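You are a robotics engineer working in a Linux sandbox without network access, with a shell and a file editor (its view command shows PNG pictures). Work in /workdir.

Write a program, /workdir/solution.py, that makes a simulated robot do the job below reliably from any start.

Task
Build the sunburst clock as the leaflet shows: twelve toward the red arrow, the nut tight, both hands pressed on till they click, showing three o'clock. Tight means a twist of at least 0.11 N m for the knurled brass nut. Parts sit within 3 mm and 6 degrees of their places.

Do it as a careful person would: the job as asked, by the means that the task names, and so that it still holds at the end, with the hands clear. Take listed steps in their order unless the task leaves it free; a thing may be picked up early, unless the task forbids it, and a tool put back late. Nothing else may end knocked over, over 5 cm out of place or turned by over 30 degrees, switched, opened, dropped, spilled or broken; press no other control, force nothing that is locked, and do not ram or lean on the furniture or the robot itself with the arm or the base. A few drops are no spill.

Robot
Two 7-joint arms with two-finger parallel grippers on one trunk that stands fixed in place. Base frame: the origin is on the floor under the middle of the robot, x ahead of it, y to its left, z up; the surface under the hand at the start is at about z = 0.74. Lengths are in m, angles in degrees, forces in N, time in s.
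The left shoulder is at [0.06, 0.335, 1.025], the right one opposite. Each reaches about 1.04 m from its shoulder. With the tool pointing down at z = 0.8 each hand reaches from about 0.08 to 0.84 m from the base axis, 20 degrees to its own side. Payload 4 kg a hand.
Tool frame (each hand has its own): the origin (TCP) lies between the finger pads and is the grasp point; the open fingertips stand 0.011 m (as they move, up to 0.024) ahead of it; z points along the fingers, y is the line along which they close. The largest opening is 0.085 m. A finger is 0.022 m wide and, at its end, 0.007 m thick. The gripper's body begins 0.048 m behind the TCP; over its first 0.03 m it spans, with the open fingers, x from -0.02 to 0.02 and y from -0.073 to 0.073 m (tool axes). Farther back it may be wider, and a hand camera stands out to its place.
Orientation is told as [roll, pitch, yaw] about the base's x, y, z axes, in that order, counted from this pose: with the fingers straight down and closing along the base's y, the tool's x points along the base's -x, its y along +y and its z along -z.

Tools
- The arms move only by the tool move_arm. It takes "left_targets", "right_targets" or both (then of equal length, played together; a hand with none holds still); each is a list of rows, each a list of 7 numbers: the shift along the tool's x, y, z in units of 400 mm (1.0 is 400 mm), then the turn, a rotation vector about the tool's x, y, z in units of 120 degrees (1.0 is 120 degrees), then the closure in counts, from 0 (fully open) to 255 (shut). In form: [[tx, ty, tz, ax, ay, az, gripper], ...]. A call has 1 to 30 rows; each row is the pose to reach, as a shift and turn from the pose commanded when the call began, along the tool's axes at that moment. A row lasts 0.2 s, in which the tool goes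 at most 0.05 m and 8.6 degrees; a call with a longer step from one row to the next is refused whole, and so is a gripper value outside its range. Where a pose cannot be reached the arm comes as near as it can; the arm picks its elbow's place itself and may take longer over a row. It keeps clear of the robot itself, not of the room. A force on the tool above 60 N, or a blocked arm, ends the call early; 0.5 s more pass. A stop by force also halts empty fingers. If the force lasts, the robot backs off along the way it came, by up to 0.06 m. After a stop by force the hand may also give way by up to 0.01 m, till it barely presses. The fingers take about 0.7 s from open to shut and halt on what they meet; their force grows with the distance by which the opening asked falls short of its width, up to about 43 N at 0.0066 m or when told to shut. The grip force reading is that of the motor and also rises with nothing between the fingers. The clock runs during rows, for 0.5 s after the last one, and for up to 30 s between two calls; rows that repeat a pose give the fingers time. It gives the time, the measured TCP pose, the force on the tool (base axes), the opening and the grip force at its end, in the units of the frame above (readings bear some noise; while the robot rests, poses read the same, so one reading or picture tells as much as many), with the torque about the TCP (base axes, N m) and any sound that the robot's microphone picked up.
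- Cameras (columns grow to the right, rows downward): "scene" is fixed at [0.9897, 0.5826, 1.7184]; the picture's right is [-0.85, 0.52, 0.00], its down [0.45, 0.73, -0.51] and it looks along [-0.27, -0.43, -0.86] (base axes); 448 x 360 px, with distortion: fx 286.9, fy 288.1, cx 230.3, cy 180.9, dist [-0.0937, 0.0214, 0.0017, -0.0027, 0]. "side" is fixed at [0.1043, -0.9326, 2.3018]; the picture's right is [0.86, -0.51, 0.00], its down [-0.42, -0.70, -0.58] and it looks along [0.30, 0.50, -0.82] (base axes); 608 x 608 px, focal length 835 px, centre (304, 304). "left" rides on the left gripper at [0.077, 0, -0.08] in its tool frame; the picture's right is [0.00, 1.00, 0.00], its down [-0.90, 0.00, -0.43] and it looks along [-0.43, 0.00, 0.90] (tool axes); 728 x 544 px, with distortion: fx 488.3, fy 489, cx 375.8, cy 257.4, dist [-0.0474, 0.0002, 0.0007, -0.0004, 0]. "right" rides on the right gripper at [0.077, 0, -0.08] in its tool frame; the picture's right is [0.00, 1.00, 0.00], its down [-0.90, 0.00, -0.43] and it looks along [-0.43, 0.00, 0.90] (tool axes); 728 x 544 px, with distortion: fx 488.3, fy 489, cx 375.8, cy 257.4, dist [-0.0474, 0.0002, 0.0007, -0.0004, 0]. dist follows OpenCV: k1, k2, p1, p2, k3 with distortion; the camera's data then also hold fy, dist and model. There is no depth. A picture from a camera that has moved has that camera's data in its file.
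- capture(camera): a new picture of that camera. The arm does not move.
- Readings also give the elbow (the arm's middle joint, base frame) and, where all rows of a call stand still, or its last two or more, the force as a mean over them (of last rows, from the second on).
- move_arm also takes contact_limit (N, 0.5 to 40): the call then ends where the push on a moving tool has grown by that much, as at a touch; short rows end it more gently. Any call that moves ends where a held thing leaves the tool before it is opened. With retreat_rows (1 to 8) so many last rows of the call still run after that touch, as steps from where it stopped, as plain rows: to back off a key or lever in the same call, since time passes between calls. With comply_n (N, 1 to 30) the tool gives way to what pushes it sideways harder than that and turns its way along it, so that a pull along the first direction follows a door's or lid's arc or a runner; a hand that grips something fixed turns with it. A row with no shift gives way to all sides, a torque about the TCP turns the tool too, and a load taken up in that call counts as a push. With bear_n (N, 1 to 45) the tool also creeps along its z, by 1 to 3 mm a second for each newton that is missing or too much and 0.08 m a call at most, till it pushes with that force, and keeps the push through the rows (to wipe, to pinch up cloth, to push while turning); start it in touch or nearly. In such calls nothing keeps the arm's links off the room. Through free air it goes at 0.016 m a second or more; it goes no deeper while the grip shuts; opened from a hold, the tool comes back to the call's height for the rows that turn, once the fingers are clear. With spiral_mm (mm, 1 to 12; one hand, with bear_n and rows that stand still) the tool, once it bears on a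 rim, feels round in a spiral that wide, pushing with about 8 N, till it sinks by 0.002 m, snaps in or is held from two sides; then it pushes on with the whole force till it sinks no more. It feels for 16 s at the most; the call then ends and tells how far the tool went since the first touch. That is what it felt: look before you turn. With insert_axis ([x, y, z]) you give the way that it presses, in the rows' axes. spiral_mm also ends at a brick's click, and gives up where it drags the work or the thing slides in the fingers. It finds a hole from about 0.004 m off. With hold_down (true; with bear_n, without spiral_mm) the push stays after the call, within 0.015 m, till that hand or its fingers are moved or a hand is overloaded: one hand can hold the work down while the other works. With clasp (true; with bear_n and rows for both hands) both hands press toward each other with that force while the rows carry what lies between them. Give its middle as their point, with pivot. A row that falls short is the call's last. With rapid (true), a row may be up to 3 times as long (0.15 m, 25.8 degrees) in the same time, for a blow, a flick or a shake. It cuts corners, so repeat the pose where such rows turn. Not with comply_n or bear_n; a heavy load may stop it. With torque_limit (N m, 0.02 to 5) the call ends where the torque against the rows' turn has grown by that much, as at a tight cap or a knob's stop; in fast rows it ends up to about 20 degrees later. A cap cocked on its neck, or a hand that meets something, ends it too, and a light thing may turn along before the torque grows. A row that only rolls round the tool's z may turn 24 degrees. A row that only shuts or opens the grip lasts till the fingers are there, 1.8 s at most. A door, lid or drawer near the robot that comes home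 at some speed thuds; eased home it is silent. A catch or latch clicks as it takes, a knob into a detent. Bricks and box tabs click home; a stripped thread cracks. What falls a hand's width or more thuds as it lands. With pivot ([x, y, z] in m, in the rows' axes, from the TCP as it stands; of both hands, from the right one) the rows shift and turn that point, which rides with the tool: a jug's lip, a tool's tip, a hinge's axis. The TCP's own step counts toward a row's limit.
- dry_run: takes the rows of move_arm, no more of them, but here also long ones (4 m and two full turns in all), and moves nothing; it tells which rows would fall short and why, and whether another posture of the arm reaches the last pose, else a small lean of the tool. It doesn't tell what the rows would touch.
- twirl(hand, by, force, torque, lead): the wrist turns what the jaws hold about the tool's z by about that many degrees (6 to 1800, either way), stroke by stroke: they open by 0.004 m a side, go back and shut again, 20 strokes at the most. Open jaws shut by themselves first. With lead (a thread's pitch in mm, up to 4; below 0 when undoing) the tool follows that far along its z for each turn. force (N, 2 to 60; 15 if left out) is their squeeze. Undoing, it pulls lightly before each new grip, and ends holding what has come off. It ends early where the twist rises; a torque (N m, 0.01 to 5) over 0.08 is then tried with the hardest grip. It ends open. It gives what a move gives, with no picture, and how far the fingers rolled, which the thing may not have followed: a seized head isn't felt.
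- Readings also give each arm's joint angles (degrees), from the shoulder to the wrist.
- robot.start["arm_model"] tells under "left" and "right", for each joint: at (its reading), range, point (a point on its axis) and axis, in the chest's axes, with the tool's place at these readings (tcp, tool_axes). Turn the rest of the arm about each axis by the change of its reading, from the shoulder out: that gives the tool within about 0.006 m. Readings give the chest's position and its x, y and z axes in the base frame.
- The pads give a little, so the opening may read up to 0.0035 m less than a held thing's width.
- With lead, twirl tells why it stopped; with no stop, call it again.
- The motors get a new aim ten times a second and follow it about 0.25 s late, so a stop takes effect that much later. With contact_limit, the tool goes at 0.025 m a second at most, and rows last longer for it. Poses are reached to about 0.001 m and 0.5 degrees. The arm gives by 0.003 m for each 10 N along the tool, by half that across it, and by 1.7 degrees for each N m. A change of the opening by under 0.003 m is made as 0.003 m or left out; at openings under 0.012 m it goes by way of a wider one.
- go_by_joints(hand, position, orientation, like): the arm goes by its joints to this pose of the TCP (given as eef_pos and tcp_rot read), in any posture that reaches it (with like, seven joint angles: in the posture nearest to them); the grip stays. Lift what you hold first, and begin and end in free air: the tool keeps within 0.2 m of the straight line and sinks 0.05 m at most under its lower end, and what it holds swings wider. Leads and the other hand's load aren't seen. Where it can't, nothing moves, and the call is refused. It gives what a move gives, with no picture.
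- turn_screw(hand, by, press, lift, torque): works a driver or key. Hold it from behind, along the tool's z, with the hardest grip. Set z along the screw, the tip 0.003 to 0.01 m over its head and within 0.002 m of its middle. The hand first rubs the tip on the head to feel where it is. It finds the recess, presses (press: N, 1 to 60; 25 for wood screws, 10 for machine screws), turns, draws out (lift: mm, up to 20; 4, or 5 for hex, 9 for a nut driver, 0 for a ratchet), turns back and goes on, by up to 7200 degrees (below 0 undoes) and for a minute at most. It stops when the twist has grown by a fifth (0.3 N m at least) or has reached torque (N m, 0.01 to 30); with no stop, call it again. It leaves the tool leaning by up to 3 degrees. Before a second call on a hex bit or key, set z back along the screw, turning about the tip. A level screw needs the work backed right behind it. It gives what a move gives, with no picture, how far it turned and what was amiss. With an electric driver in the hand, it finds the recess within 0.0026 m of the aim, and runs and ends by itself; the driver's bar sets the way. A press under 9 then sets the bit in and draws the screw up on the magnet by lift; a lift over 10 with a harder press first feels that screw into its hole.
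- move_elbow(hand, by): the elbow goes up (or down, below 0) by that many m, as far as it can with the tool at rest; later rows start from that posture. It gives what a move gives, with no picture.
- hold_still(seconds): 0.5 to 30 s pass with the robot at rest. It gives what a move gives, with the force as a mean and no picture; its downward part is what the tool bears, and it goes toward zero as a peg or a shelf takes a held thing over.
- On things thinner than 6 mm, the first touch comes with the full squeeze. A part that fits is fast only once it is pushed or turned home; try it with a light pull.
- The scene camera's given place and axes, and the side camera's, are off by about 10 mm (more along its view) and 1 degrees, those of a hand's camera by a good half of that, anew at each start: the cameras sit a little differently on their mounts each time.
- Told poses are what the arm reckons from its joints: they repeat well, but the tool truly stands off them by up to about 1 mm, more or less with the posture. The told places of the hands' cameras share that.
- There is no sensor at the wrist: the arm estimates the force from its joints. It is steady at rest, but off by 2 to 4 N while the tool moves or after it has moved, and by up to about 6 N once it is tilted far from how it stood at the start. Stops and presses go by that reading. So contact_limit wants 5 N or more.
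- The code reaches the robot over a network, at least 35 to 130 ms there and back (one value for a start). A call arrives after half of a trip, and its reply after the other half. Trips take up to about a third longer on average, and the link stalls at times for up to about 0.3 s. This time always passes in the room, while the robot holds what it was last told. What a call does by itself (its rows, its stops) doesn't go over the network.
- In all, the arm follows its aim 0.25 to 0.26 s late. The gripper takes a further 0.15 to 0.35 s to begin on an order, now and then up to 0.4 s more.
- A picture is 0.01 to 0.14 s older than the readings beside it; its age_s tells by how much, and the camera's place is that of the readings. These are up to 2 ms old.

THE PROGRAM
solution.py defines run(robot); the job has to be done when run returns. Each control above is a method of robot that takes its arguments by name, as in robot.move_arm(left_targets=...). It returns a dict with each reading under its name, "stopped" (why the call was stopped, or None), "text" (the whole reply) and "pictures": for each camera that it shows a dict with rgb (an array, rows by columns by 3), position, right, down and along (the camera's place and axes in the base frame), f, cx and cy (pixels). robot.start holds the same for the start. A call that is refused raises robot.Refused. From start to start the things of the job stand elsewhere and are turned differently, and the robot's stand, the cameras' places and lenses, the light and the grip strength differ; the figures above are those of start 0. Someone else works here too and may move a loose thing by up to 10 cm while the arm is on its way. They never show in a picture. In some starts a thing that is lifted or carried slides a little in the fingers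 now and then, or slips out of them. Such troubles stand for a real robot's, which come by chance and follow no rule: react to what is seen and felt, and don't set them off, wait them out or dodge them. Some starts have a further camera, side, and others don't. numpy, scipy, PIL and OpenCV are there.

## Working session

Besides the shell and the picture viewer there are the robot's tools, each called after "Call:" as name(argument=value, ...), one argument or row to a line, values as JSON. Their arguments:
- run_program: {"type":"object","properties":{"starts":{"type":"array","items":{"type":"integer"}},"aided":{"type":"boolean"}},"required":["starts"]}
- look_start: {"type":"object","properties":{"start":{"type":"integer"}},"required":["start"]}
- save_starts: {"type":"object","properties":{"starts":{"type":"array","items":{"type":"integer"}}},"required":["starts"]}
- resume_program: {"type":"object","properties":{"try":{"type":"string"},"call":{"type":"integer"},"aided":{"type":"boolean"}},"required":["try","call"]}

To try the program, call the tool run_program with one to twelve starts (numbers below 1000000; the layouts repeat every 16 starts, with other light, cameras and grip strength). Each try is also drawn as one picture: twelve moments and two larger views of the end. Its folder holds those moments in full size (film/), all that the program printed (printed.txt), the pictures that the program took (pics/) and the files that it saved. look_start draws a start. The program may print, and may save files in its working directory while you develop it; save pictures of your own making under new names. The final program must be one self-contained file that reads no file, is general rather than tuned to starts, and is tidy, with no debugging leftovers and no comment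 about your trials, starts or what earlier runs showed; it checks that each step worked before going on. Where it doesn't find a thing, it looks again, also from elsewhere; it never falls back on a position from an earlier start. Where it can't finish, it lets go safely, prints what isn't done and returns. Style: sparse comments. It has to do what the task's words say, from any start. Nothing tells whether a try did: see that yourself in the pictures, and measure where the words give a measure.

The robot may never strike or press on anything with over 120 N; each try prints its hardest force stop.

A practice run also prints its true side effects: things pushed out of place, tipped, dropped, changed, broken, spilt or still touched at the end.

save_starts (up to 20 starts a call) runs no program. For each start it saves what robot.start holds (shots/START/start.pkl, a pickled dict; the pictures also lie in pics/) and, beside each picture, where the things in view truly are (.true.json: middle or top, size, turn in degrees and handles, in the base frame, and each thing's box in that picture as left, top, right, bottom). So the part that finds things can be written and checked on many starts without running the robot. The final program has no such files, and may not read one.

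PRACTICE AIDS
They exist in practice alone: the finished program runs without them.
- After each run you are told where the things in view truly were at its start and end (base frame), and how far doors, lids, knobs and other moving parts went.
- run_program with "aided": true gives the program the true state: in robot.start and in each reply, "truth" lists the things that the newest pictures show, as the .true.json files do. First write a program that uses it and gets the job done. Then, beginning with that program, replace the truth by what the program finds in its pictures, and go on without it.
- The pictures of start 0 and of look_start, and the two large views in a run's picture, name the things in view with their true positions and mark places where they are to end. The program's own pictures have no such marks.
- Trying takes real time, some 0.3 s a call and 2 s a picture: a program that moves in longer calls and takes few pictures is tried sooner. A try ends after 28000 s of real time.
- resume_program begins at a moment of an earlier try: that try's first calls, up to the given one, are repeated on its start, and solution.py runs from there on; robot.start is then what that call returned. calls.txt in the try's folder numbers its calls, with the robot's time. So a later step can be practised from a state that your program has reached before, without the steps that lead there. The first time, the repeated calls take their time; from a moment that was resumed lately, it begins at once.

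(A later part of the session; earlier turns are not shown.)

View /workdir/tmp/last.png

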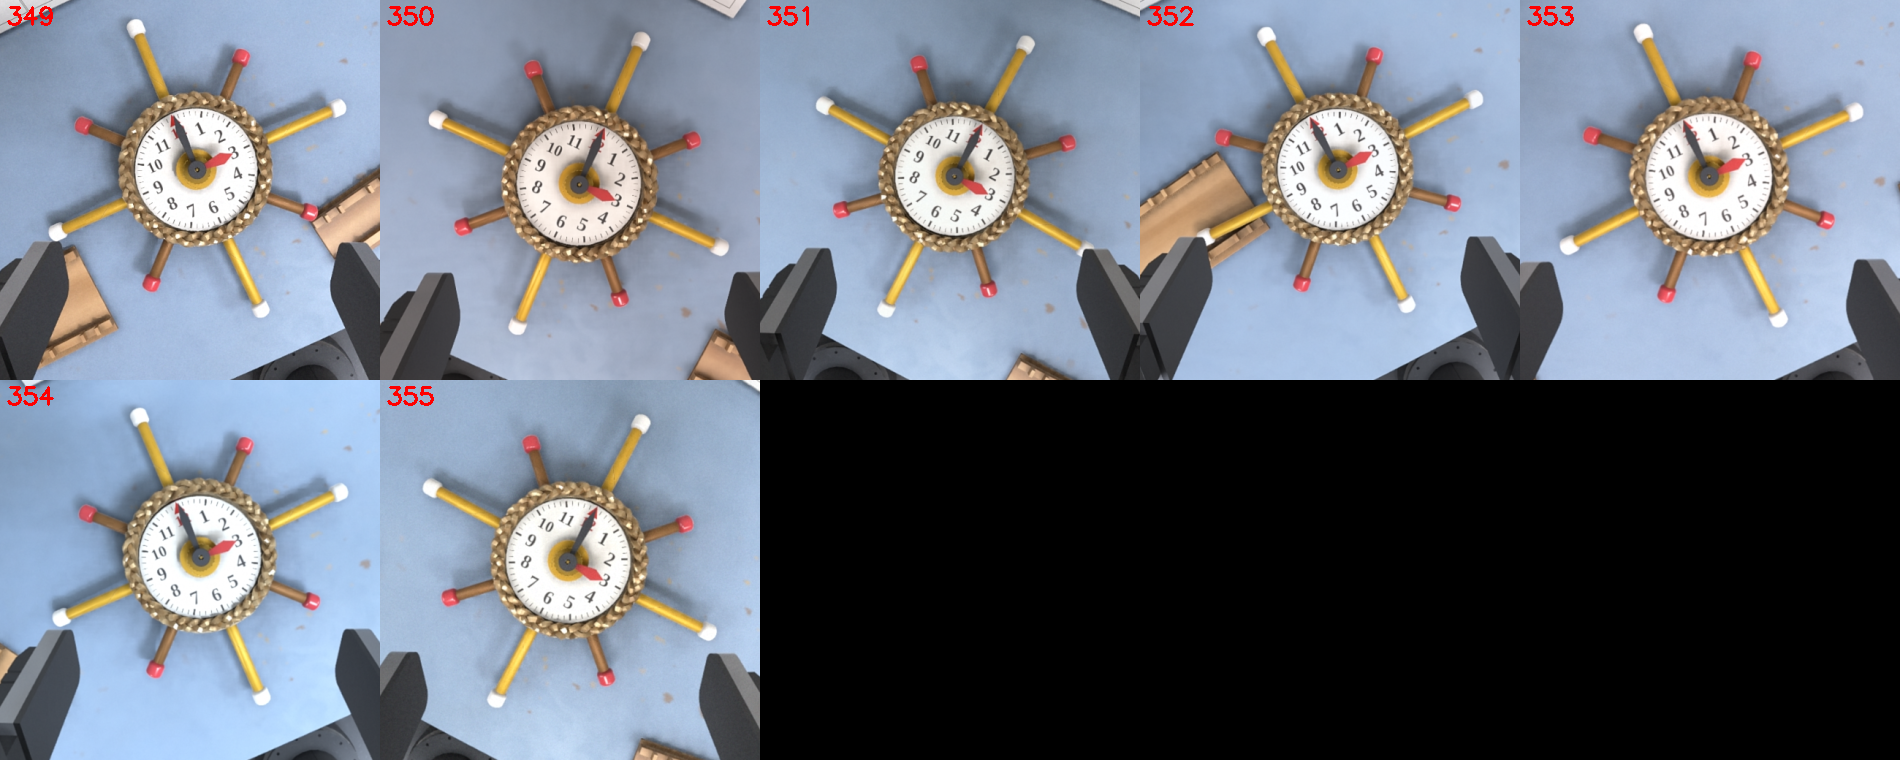

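View /workdir/runs/073_start355/film.png

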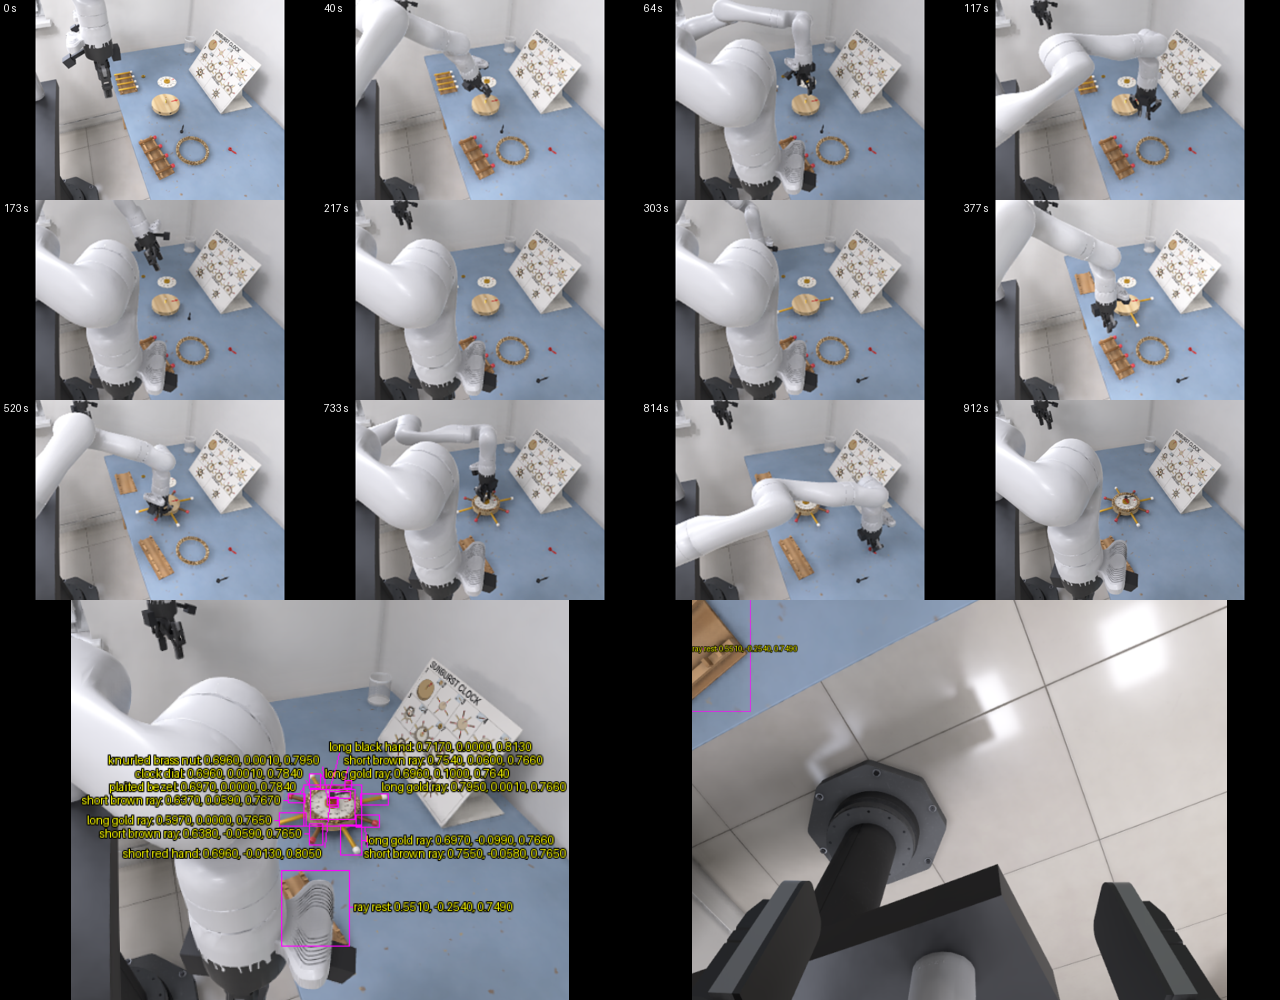

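Call:
run_program(
  starts=[356,358,70001,70002,70009,70013,70014],
)

```text
start 356: the program ran to its end; ended at 1029 s after 571 calls; force stops 0; side effects: none; picture: runs/074_start356/film.png
truly, at the start (base frame, m): long gold ray middle [0.6, 0.449, 0.758], turned -83.0 degrees; long gold ray middle [0.607, 0.397, 0.758], turned -83.0 degrees; long gold ray middle [0.613, 0.346, 0.758], turned -83.0 degrees; long gold ray middle [0.619, 0.294, 0.758], turned -83.0 degrees; short brown ray middle [0.639, -0.096, 0.758], turned -89.0 degrees; short brown ray middle [0.64, -0.148, 0.758], turned -89.0 degrees; short brown ray middle [0.64, -0.2, 0.758], turned -89.0 degrees; short brown ray middle [0.641, -0.252, 0.758], turned -89.0 degrees; clock dial middle [0.77, 0.407, 0.747], turned -146.0 degrees; plaited bezel middle [0.795, -0.12, 0.746], turned 36.0 degrees; knurled brass nut middle [0.501, 0.432, 0.744], turned 129.0 degrees; short red hand middle [0.576, 0.098, 0.744], turned -15.0 degrees; long black hand middle [0.767, -0.309, 0.744], turned -1.0 degrees; clock hub middle [0.695, 0.15, 0.778], turned -90.0 degrees; ray rest middle [0.607, 0.371, 0.749], turned -83.0 degrees; ray rest middle [0.638, -0.174, 0.749], turned -89.0 degrees
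truly, at the end (base frame, m): long gold ray middle [0.697, 0.051, 0.766], turned -178.0 degrees; long gold ray middle [0.597, 0.15, 0.765], turned 90.0 degrees; long gold ray middle [0.794, 0.148, 0.766], turned -92.0 degrees; long gold ray middle [0.697, 0.248, 0.764], turned -160.0 degrees; short brown ray middle [0.754, 0.091, 0.765], turned -135.0 degrees; short brown ray middle [0.636, 0.091, 0.765], turned 130.0 degrees; short brown ray middle [0.754, 0.209, 0.766], turned -43.0 degrees; short brown ray middle [0.637, 0.207, 0.767], turned 48.0 degrees; clock dial middle [0.696, 0.149, 0.784], turned -90.0 degrees; plaited bezel middle [0.696, 0.15, 0.784], turned 97.0 degrees; knurled brass nut middle [0.696, 0.149, 0.795], turned 139.0 degrees; short red hand middle [0.696, 0.136, 0.805], turned -90.0 degrees; long black hand middle [0.717, 0.149, 0.813], turned -91.0 degrees; ray rest middle [0.606, 0.373, 0.749], turned -83.0 degrees
Trying again: a part slipped from the fingers (long gold rays)
Trying again: a part slipped from the fingers (dial)
The clock is built.

start 358: the program ran to its end; ended at 825 s after 467 calls; force stops 0; side effects: none; picture: runs/074_start358/film.png
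truly, at the start (base frame, m): long gold ray middle [0.673, 0.285, 0.758], turned -92.0 degrees; long gold ray middle [0.671, 0.233, 0.758], turned -92.0 degrees; long gold ray middle [0.669, 0.181, 0.758], turned -92.0 degrees; long gold ray middle [0.666, 0.129, 0.758], turned -92.0 degrees; short brown ray middle [0.581, -0.283, 0.758], turned -89.0 degrees; short brown ray middle [0.582, -0.335, 0.758], turned -89.0 degrees; short brown ray middle [0.583, -0.387, 0.758], turned -89.0 degrees; short brown ray middle [0.583, -0.439, 0.758], turned -89.0 degrees; clock dial middle [0.827, 0.138, 0.747], turned 123.0 degrees; plaited bezel middle [0.796, -0.231, 0.746], turned -173.0 degrees; knurled brass nut middle [0.597, 0.349, 0.744], turned -53.0 degrees; short red hand middle [0.567, -0.186, 0.744], turned 157.0 degrees; long black hand middle [0.671, -0.442, 0.744], turned -156.0 degrees; ray rest middle [0.58, -0.361, 0.749], turned -89.0 degrees; clock hub middle [0.695, -0.05, 0.778], turned -90.0 degrees; ray rest middle [0.667, 0.207, 0.749], turned -92.0 degrees
truly, at the end (base frame, m): long gold ray middle [0.697, 0.049, 0.764], turned -1.0 degrees; long gold ray middle [0.597, -0.05, 0.765], turned 91.0 degrees; long gold ray middle [0.696, -0.148, 0.766], turned -180.0 degrees; long gold ray middle [0.795, -0.049, 0.766], turned -90.0 degrees; short brown ray middle [0.754, 0.01, 0.766], turned -42.0 degrees; short brown ray middle [0.638, 0.01, 0.767], turned 44.0 degrees; short brown ray middle [0.755, -0.108, 0.765], turned -134.0 degrees; short brown ray middle [0.637, -0.108, 0.765], turned 133.0 degrees; clock dial middle [0.696, -0.049, 0.784], turned -89.0 degrees; plaited bezel middle [0.697, -0.05, 0.784], turned -146.0 degrees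; knurled brass nut middle [0.696, -0.049, 0.795], turned -146.0 degrees; short red hand middle [0.696, -0.063, 0.805], turned -91.0 degrees; long black hand middle [0.717, -0.05, 0.813], turned -91.0 degrees; ray rest middle [0.579, -0.364, 0.749], turned -89.0 degrees
Trying again: the grip missed (short red hand)
The clock is built.

start 70001: the program ran to its end; ended at 2464 s after 1174 calls; force stops 0; side effects: none; picture: runs/074_start70001/film.png
truly, at the start (base frame, m): long gold ray middle [0.621, 0.472, 0.758], turned -104.0 degrees; long gold ray middle [0.608, 0.421, 0.758], turned -104.0 degrees; long gold ray middle [0.596, 0.371, 0.758], turned -104.0 degrees; long gold ray middle [0.584, 0.32, 0.758], turned -104.0 degrees; short brown ray middle [0.578, -0.143, 0.758], turned -96.0 degrees; short brown ray middle [0.573, -0.194, 0.758], turned -96.0 degrees; short brown ray middle [0.568, -0.246, 0.758], turned -96.0 degrees; short brown ray middle [0.563, -0.298, 0.758], turned -96.0 degrees; clock dial middle [0.763, 0.253, 0.747], turned 110.0 degrees; plaited bezel middle [0.785, -0.202, 0.746], turned 49.0 degrees; knurled brass nut middle [0.581, 0.164, 0.744], turned 158.0 degrees; short red hand middle [0.663, -0.404, 0.744], turned -152.0 degrees; long black hand middle [0.531, -0.415, 0.744], turned -106.0 degrees; ray rest middle [0.568, -0.22, 0.749], turned -96.0 degrees; clock hub middle [0.695, 0.05, 0.778], turned -90.0 degrees; ray rest middle [0.6, 0.396, 0.749], turned -104.0 degrees
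truly, at the end (base frame, m): 
Trying again: a part slipped from the fingers (nut)
Trying again: a part slipped from the fingers (nut)
Trying again: the nut is not on the shaft
Trying again: a part is not where it was (nut)
Trying again: the nut is not on the shaft
Trying again: a part is not where it was (nut)
Trying again: a part is out of reach (nut)
Trying again: the nut is not on the shaft
Trying again: a part is not where it was (nut)
Trying again: the nut is not on the shaft
Trying again: the nut is not on the shaft
Trying again: a part is out of reach (nut)
Trying again: the nut is not on the shaft
Stopped: there is no headway
Not done: nut: not in place; short red hand: not in place; long black hand: not in place

start 70002: the program ran to its end; ended at 832 s after 454 calls; force stops 0; side effects: none; picture: runs/074_start70002/film.png
truly, at the start (base frame, m): long gold ray middle [0.565, 0.403, 0.758], turned -57.0 degrees; long gold ray middle [0.594, 0.36, 0.758], turned -57.0 degrees; long gold ray middle [0.622, 0.316, 0.758], turned -57.0 degrees; long gold ray middle [0.65, 0.273, 0.758], turned -57.0 degrees; short brown ray middle [0.566, -0.215, 0.758], turned -95.0 degrees; short brown ray middle [0.561, -0.267, 0.758], turned -95.0 degrees; short brown ray middle [0.556, -0.318, 0.758], turned -95.0 degrees; short brown ray middle [0.552, -0.37, 0.758], turned -95.0 degrees; clock dial middle [0.822, 0.373, 0.747], turned -78.0 degrees; plaited bezel middle [0.716, -0.146, 0.746], turned 20.0 degrees; knurled brass nut middle [0.64, 0.491, 0.744], turned -169.0 degrees; short red hand middle [0.878, -0.013, 0.744], turned -45.0 degrees; long black hand middle [0.76, -0.282, 0.744], turned 106.0 degrees; ray rest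 middle [0.556, -0.292, 0.749], turned -95.0 degrees; clock hub middle [0.695, 0.05, 0.778], turned -90.0 degrees; ray rest middle [0.606, 0.337, 0.749], turned -57.0 degrees
truly, at the end (base frame, m): long gold ray middle [0.694, -0.049, 0.766], turned 177.0 degrees; long gold ray middle [0.695, 0.149, 0.764], turned 0.0 degrees; long gold ray middle [0.596, 0.049, 0.765], turned 90.0 degrees; long gold ray middle [0.795, 0.051, 0.766], turned -88.0 degrees; short brown ray middle [0.754, 0.11, 0.766], turned -45.0 degrees; short brown ray middle [0.637, -0.009, 0.765], turned 135.0 degrees; short brown ray middle [0.754, -0.009, 0.765], turned -140.0 degrees; short brown ray middle [0.636, 0.108, 0.767], turned 48.0 degrees; clock dial middle [0.695, 0.05, 0.784], turned -90.0 degrees; plaited bezel middle [0.696, 0.05, 0.784], turned 7.0 degrees; knurled brass nut middle [0.696, 0.05, 0.795], turned 160.0 degrees; short red hand middle [0.696, 0.037, 0.805], turned -89.0 degrees; long black hand middle [0.717, 0.05, 0.813], turned -90.0 degrees; ray rest middle [0.605, 0.337, 0.749], turned -57.0 degrees; ray rest middle [0.555, -0.291, 0.749], turned -95.0 degrees
The clock is built.

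start 70009: the program ran to its end; ended at 793 s after 448 calls; force stops 0; side effects: none; picture: runs/074_start70009/film.png
truly, at the start (base frame, m): long gold ray middle [0.627, 0.393, 0.758], turned -103.0 degrees; long gold ray middle [0.615, 0.342, 0.758], turned -103.0 degrees; long gold ray middle [0.603, 0.291, 0.758], turned -103.0 degrees; long gold ray middle [0.591, 0.241, 0.758], turned -103.0 degrees; short brown ray middle [0.533, -0.101, 0.758], turned -90.0 degrees; short brown ray middle [0.533, -0.153, 0.758], turned -90.0 degrees; short brown ray middle [0.532, -0.205, 0.758], turned -90.0 degrees; short brown ray middle [0.532, -0.257, 0.758], turned -90.0 degrees; clock dial middle [0.793, 0.206, 0.747], turned -171.0 degrees; plaited bezel middle [0.774, -0.174, 0.746], turned -61.0 degrees; knurled brass nut middle [0.829, 0.298, 0.744], turned 89.0 degrees; short red hand middle [0.524, -0.031, 0.744], turned 102.0 degrees; long black hand middle [0.629, -0.432, 0.744], turned -118.0 degrees; ray rest middle [0.53, -0.179, 0.749], turned -90.0 degrees; ray rest middle [0.607, 0.317, 0.749], turned -103.0 degrees; clock hub middle [0.695, 0.05, 0.778], turned -90.0 degrees
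truly, at the end (base frame, m): long gold ray middle [0.696, 0.148, 0.764], turned -1.0 degrees; long gold ray middle [0.697, -0.049, 0.766], turned -179.0 degrees; long gold ray middle [0.597, 0.048, 0.765], turned 90.0 degrees; long gold ray middle [0.794, 0.049, 0.766], turned -90.0 degrees; short brown ray middle [0.755, -0.009, 0.765], turned -136.0 degrees; short brown ray middle [0.638, 0.108, 0.767], turned 44.0 degrees; short brown ray middle [0.755, 0.108, 0.766], turned -46.0 degrees; short brown ray middle [0.637, -0.01, 0.765], turned 131.0 degrees; clock dial middle [0.695, 0.049, 0.784], turned -90.0 degrees; plaited bezel middle [0.695, 0.049, 0.784], turned -78.0 degrees; knurled brass nut middle [0.696, 0.049, 0.795], turned 70.0 degrees; short red hand middle [0.696, 0.036, 0.805], turned -88.0 degrees; long black hand middle [0.717, 0.049, 0.813], turned -91.0 degrees; ray rest middle [0.605, 0.318, 0.749], turned -104.0 degrees
The clock is built.

start 70013: the program ran to its end; ended at 782 s after 441 calls; force stops 0; side effects: none; picture: runs/074_start70013/film.png
truly, at the start (base frame, m): long gold ray middle [0.621, 0.37, 0.758], turned -87.0 degrees; long gold ray middle [0.624, 0.318, 0.758], turned -87.0 degrees; long gold ray middle [0.627, 0.266, 0.758], turned -87.0 degrees; long gold ray middle [0.63, 0.214, 0.758], turned -87.0 degrees; short brown ray middle [0.579, -0.062, 0.758], turned -80.0 degrees; short brown ray middle [0.588, -0.114, 0.758], turned -80.0 degrees; short brown ray middle [0.597, -0.165, 0.758], turned -80.0 degrees; short brown ray middle [0.606, -0.216, 0.758], turned -80.0 degrees; clock dial middle [0.789, 0.214, 0.747], turned 122.0 degrees; plaited bezel middle [0.788, -0.199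, 0.746], turned -150.0 degrees; knurled brass nut middle [0.575, 0.469, 0.744], turned 101.0 degrees; short red hand middle [0.673, -0.463, 0.744], turned 35.0 degrees; long black hand middle [0.8, -0.359, 0.744], turned -26.0 degrees; ray rest middle [0.59, -0.14, 0.749], turned -80.0 degrees; clock hub middle [0.695, 0.05, 0.778], turned -90.0 degrees; ray rest middle [0.623, 0.291, 0.749], turned -87.0 degrees
truly, at the end (base frame, m): long gold ray middle [0.697, -0.05, 0.766], turned -179.0 degrees; long gold ray middle [0.696, 0.148, 0.764], turned 0.0 degrees; long gold ray middle [0.596, 0.048, 0.765], turned 92.0 degrees; long gold ray middle [0.794, 0.048, 0.766], turned -91.0 degrees; short brown ray middle [0.755, -0.009, 0.765], turned -135.0 degrees; short brown ray middle [0.754, 0.108, 0.766], turned -43.0 degrees; short brown ray middle [0.637, -0.009, 0.765], turned 133.0 degrees; short brown ray middle [0.637, 0.108, 0.767], turned 43.0 degrees; clock dial middle [0.696, 0.049, 0.784], turned -89.0 degrees; plaited bezel middle [0.696, 0.05, 0.784], turned -177.0 degrees; knurled brass nut middle [0.695, 0.049, 0.795], turned -48.0 degrees; short red hand middle [0.695, 0.036, 0.805], turned -89.0 degrees; long black hand middle [0.717, 0.05, 0.813], turned -88.0 degrees; ray rest middle [0.622, 0.291, 0.749], turned -87.0 degrees
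The clock is built.

start 70014: the program ran to its end; ended at 1368 s after 631 calls; force stops 0; side effects: none; picture: runs/074_start70014/film.png
truly, at the start (base frame, m): long gold ray middle [0.565, 0.329, 0.758], turned -88.0 degrees; long gold ray middle [0.567, 0.277, 0.758], turned -88.0 degrees; long gold ray middle [0.568, 0.225, 0.758], turned -88.0 degrees; long gold ray middle [0.57, 0.173, 0.758], turned -88.0 degrees; short brown ray middle [0.586, -0.261, 0.758], turned -94.0 degrees; short brown ray middle [0.582, -0.313, 0.758], turned -94.0 degrees; short brown ray middle [0.579, -0.365, 0.758], turned -94.0 degrees; short brown ray middle [0.576, -0.417, 0.758], turned -94.0 degrees; clock dial middle [0.787, 0.145, 0.747], turned -120.0 degrees; plaited bezel middle [0.771, -0.273, 0.746], turned 16.0 degrees; knurled brass nut middle [0.642, 0.106, 0.744], turned 166.0 degrees; short red hand middle [0.753, -0.513, 0.744], turned -177.0 degrees; long black hand middle [0.505, -0.338, 0.744], turned -176.0 degrees; ray rest middle [0.578, -0.339, 0.749], turned -94.0 degrees; ray rest middle [0.565, 0.251, 0.749], turned -88.0 degrees; clock hub middle [0.695, -0.05, 0.778], turned -90.0 degrees
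truly, at the end (base frame, m): long gold ray middle [0.565, 0.328, 0.757], turned -89.0 degrees; long gold ray middle [0.566, 0.277, 0.757], turned -89.0 degrees; long gold ray middle [0.568, 0.225, 0.757], turned -89.0 degrees; long gold ray middle [0.793, -0.051, 0.766], turned -89.0 degrees; short brown ray middle [0.586, -0.261, 0.758], turned -94.0 degrees; short brown ray middle [0.582, -0.313, 0.758], turned -94.0 degrees; short brown ray middle [0.579, -0.365, 0.758], turned -94.0 degrees; short brown ray middle [0.576, -0.417, 0.758], turned -94.0 degrees; clock dial middle [0.787, 0.145, 0.747], turned -120.0 degrees; plaited bezel middle [0.771, -0.273, 0.746], turned 16.0 degrees; knurled brass nut middle [0.642, 0.106, 0.744], turned 166.0 degrees; short red hand middle [0.753, -0.513, 0.744], turned -177.0 degrees; long black hand middle [0.505, -0.338, 0.744], turned -176.0 degrees; ray rest middle [0.578, -0.339, 0.749], turned -94.0 degrees; ray rest middle [0.564, 0.251, 0.749], turned -89.0 degrees
Trying again: a ray missed its hole
Trying again: the grip missed (long gold rays)
Trying again: the hub is not where it was
Trying again: the hub is not where it was
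Trying again: the hub is not where it was
Trying again: the hub is not where it was
Trying again: the hub is not where it was
Trying again: the hub is not where it was
Trying again: the hub is not where it was
Trying again: the hub is not where it was
Trying again: the hub is not where it was
Trying again: the hub is not where it was
Trying again: the hub is not where it was
Trying again: the hub is not where it was
Trying again: the hub is not where it was
Stopped: there is no headway
Not done: long gold rays: not in place; short brown rays: not in place; dial: not in place; bezel: not in place; nut: not in place; short red hand: not in place; long black hand: not in place
```

```bash
cd /workdir; ls src dev; cat dev/build.sh; cat dev/pics.py; wc -l src/*; head -5 runs/074_start70014/calls.txt; ls runs/074_start70014 runs/074_start70014/pics | head -30
```

```text
dev:
aided.py
b_view_old.py
ba.pkl
base.py
brief.sh
brown.py
build.sh
cal0.py
cal1.py
caps.py
cls.py
data.py
dazzle_left.py
det1.py
drops.py
drops2.py
dropsum.py
e_job_old.py
exp_common.py
expo.py
fallen.py
kin.py
lib0.py
lib1.py
log.py
miss.py
mont.py
mounts.pkl
mounts1.pkl
ov.py
pics.py
plantest.py
rebuild.py
res.sh
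restore.py
stats.py
t_025.py
t_clock.py
t_fallen.py
t_glare.py
t_held.py
t_pre.py
t_stock.py
tip.py
trace.py
vis0.py

src:
a_geom.py
b_view.py
c_arm.py
d_bench.py
e_job.py
#!/bin/sh
cd /workdir
SRC="src/a_geom.py src/b_view.py src/c_arm.py src/d_bench.py src/e_job.py"
case "$1" in
 final) cat $SRC > solution.py;;
 log) cat $SRC dev/log.py > solution.py;;
 *) cat $SRC dev/log.py "$1" > solution.py;;
esac
python3 -m py_compile solution.py && wc -l solution.py
import sys,glob,os,cv2,numpy as np
# python3 dev/pics.py RUNDIR t0 t1 [cols scale] : montage of the program's pictures taken between two times
d=sys.argv[1]; t0,t1=map(float,sys.argv[2:4]); cols=int(sys.argv[4]) if len(sys.argv)>4 else 3; sc=float(sys.argv[5]) if len(sys.argv)>5 else 0.5
caps=[l.split() for l in open(d+'/calls.txt') if 'capture' in l]
P=sorted(p for p in glob.glob(d+'/pics/*.png') if not os.path.basename(p).startswith('000'))
P.sort(key=lambda p:int(os.path.basename(p).split('_')[0]))
ims=[]
for c,p in zip(caps,P):
    if t0<=float(c[1])<=t1:
        im=cv2.resize(cv2.imread(p),None,fx=sc,fy=sc,interpolation=cv2.INTER_AREA)
        cv2.putText(im,'%s %ss %s'%(c[0],c[1],os.path.basename(p)[:-4]),(4,16),0,0.5,(0,255,0),2); ims.append(im)
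while len(ims)%cols: ims.append(ims[0]*0)
cv2.imwrite('/workdir/tmp/pics.png',np.vstack([np.hstack(ims[k:k+cols]) for k in range(0,len(ims),cols)])); print(len(caps),len(P),len(ims))
  283 src/a_geom.py
  304 src/b_view.py
  169 src/c_arm.py
  210 src/d_bench.py
  798 src/e_job.py
 1764 total
1 4.7 s move_arm
2 6.5 s move_arm
3 7.4 s move_elbow
4 12.1 s move_arm
5 13.9 s move_arm
runs/074_start70014:
calls.txt
film
film.png
pics
printed.txt
solution.py

runs/074_start70014/pics:
000_left.json
000_left.png
000_right.json
000_right.png
000_scene.json
000_scene.png
000_side.json
000_side.png
008_left.json
008_left.png
010_left.json
010_left.png
014_right.json
014_right.png
017_right.json
017_right.png
020_right.json
020_right.png
022_right.json
022_right.png
026_right.json
```

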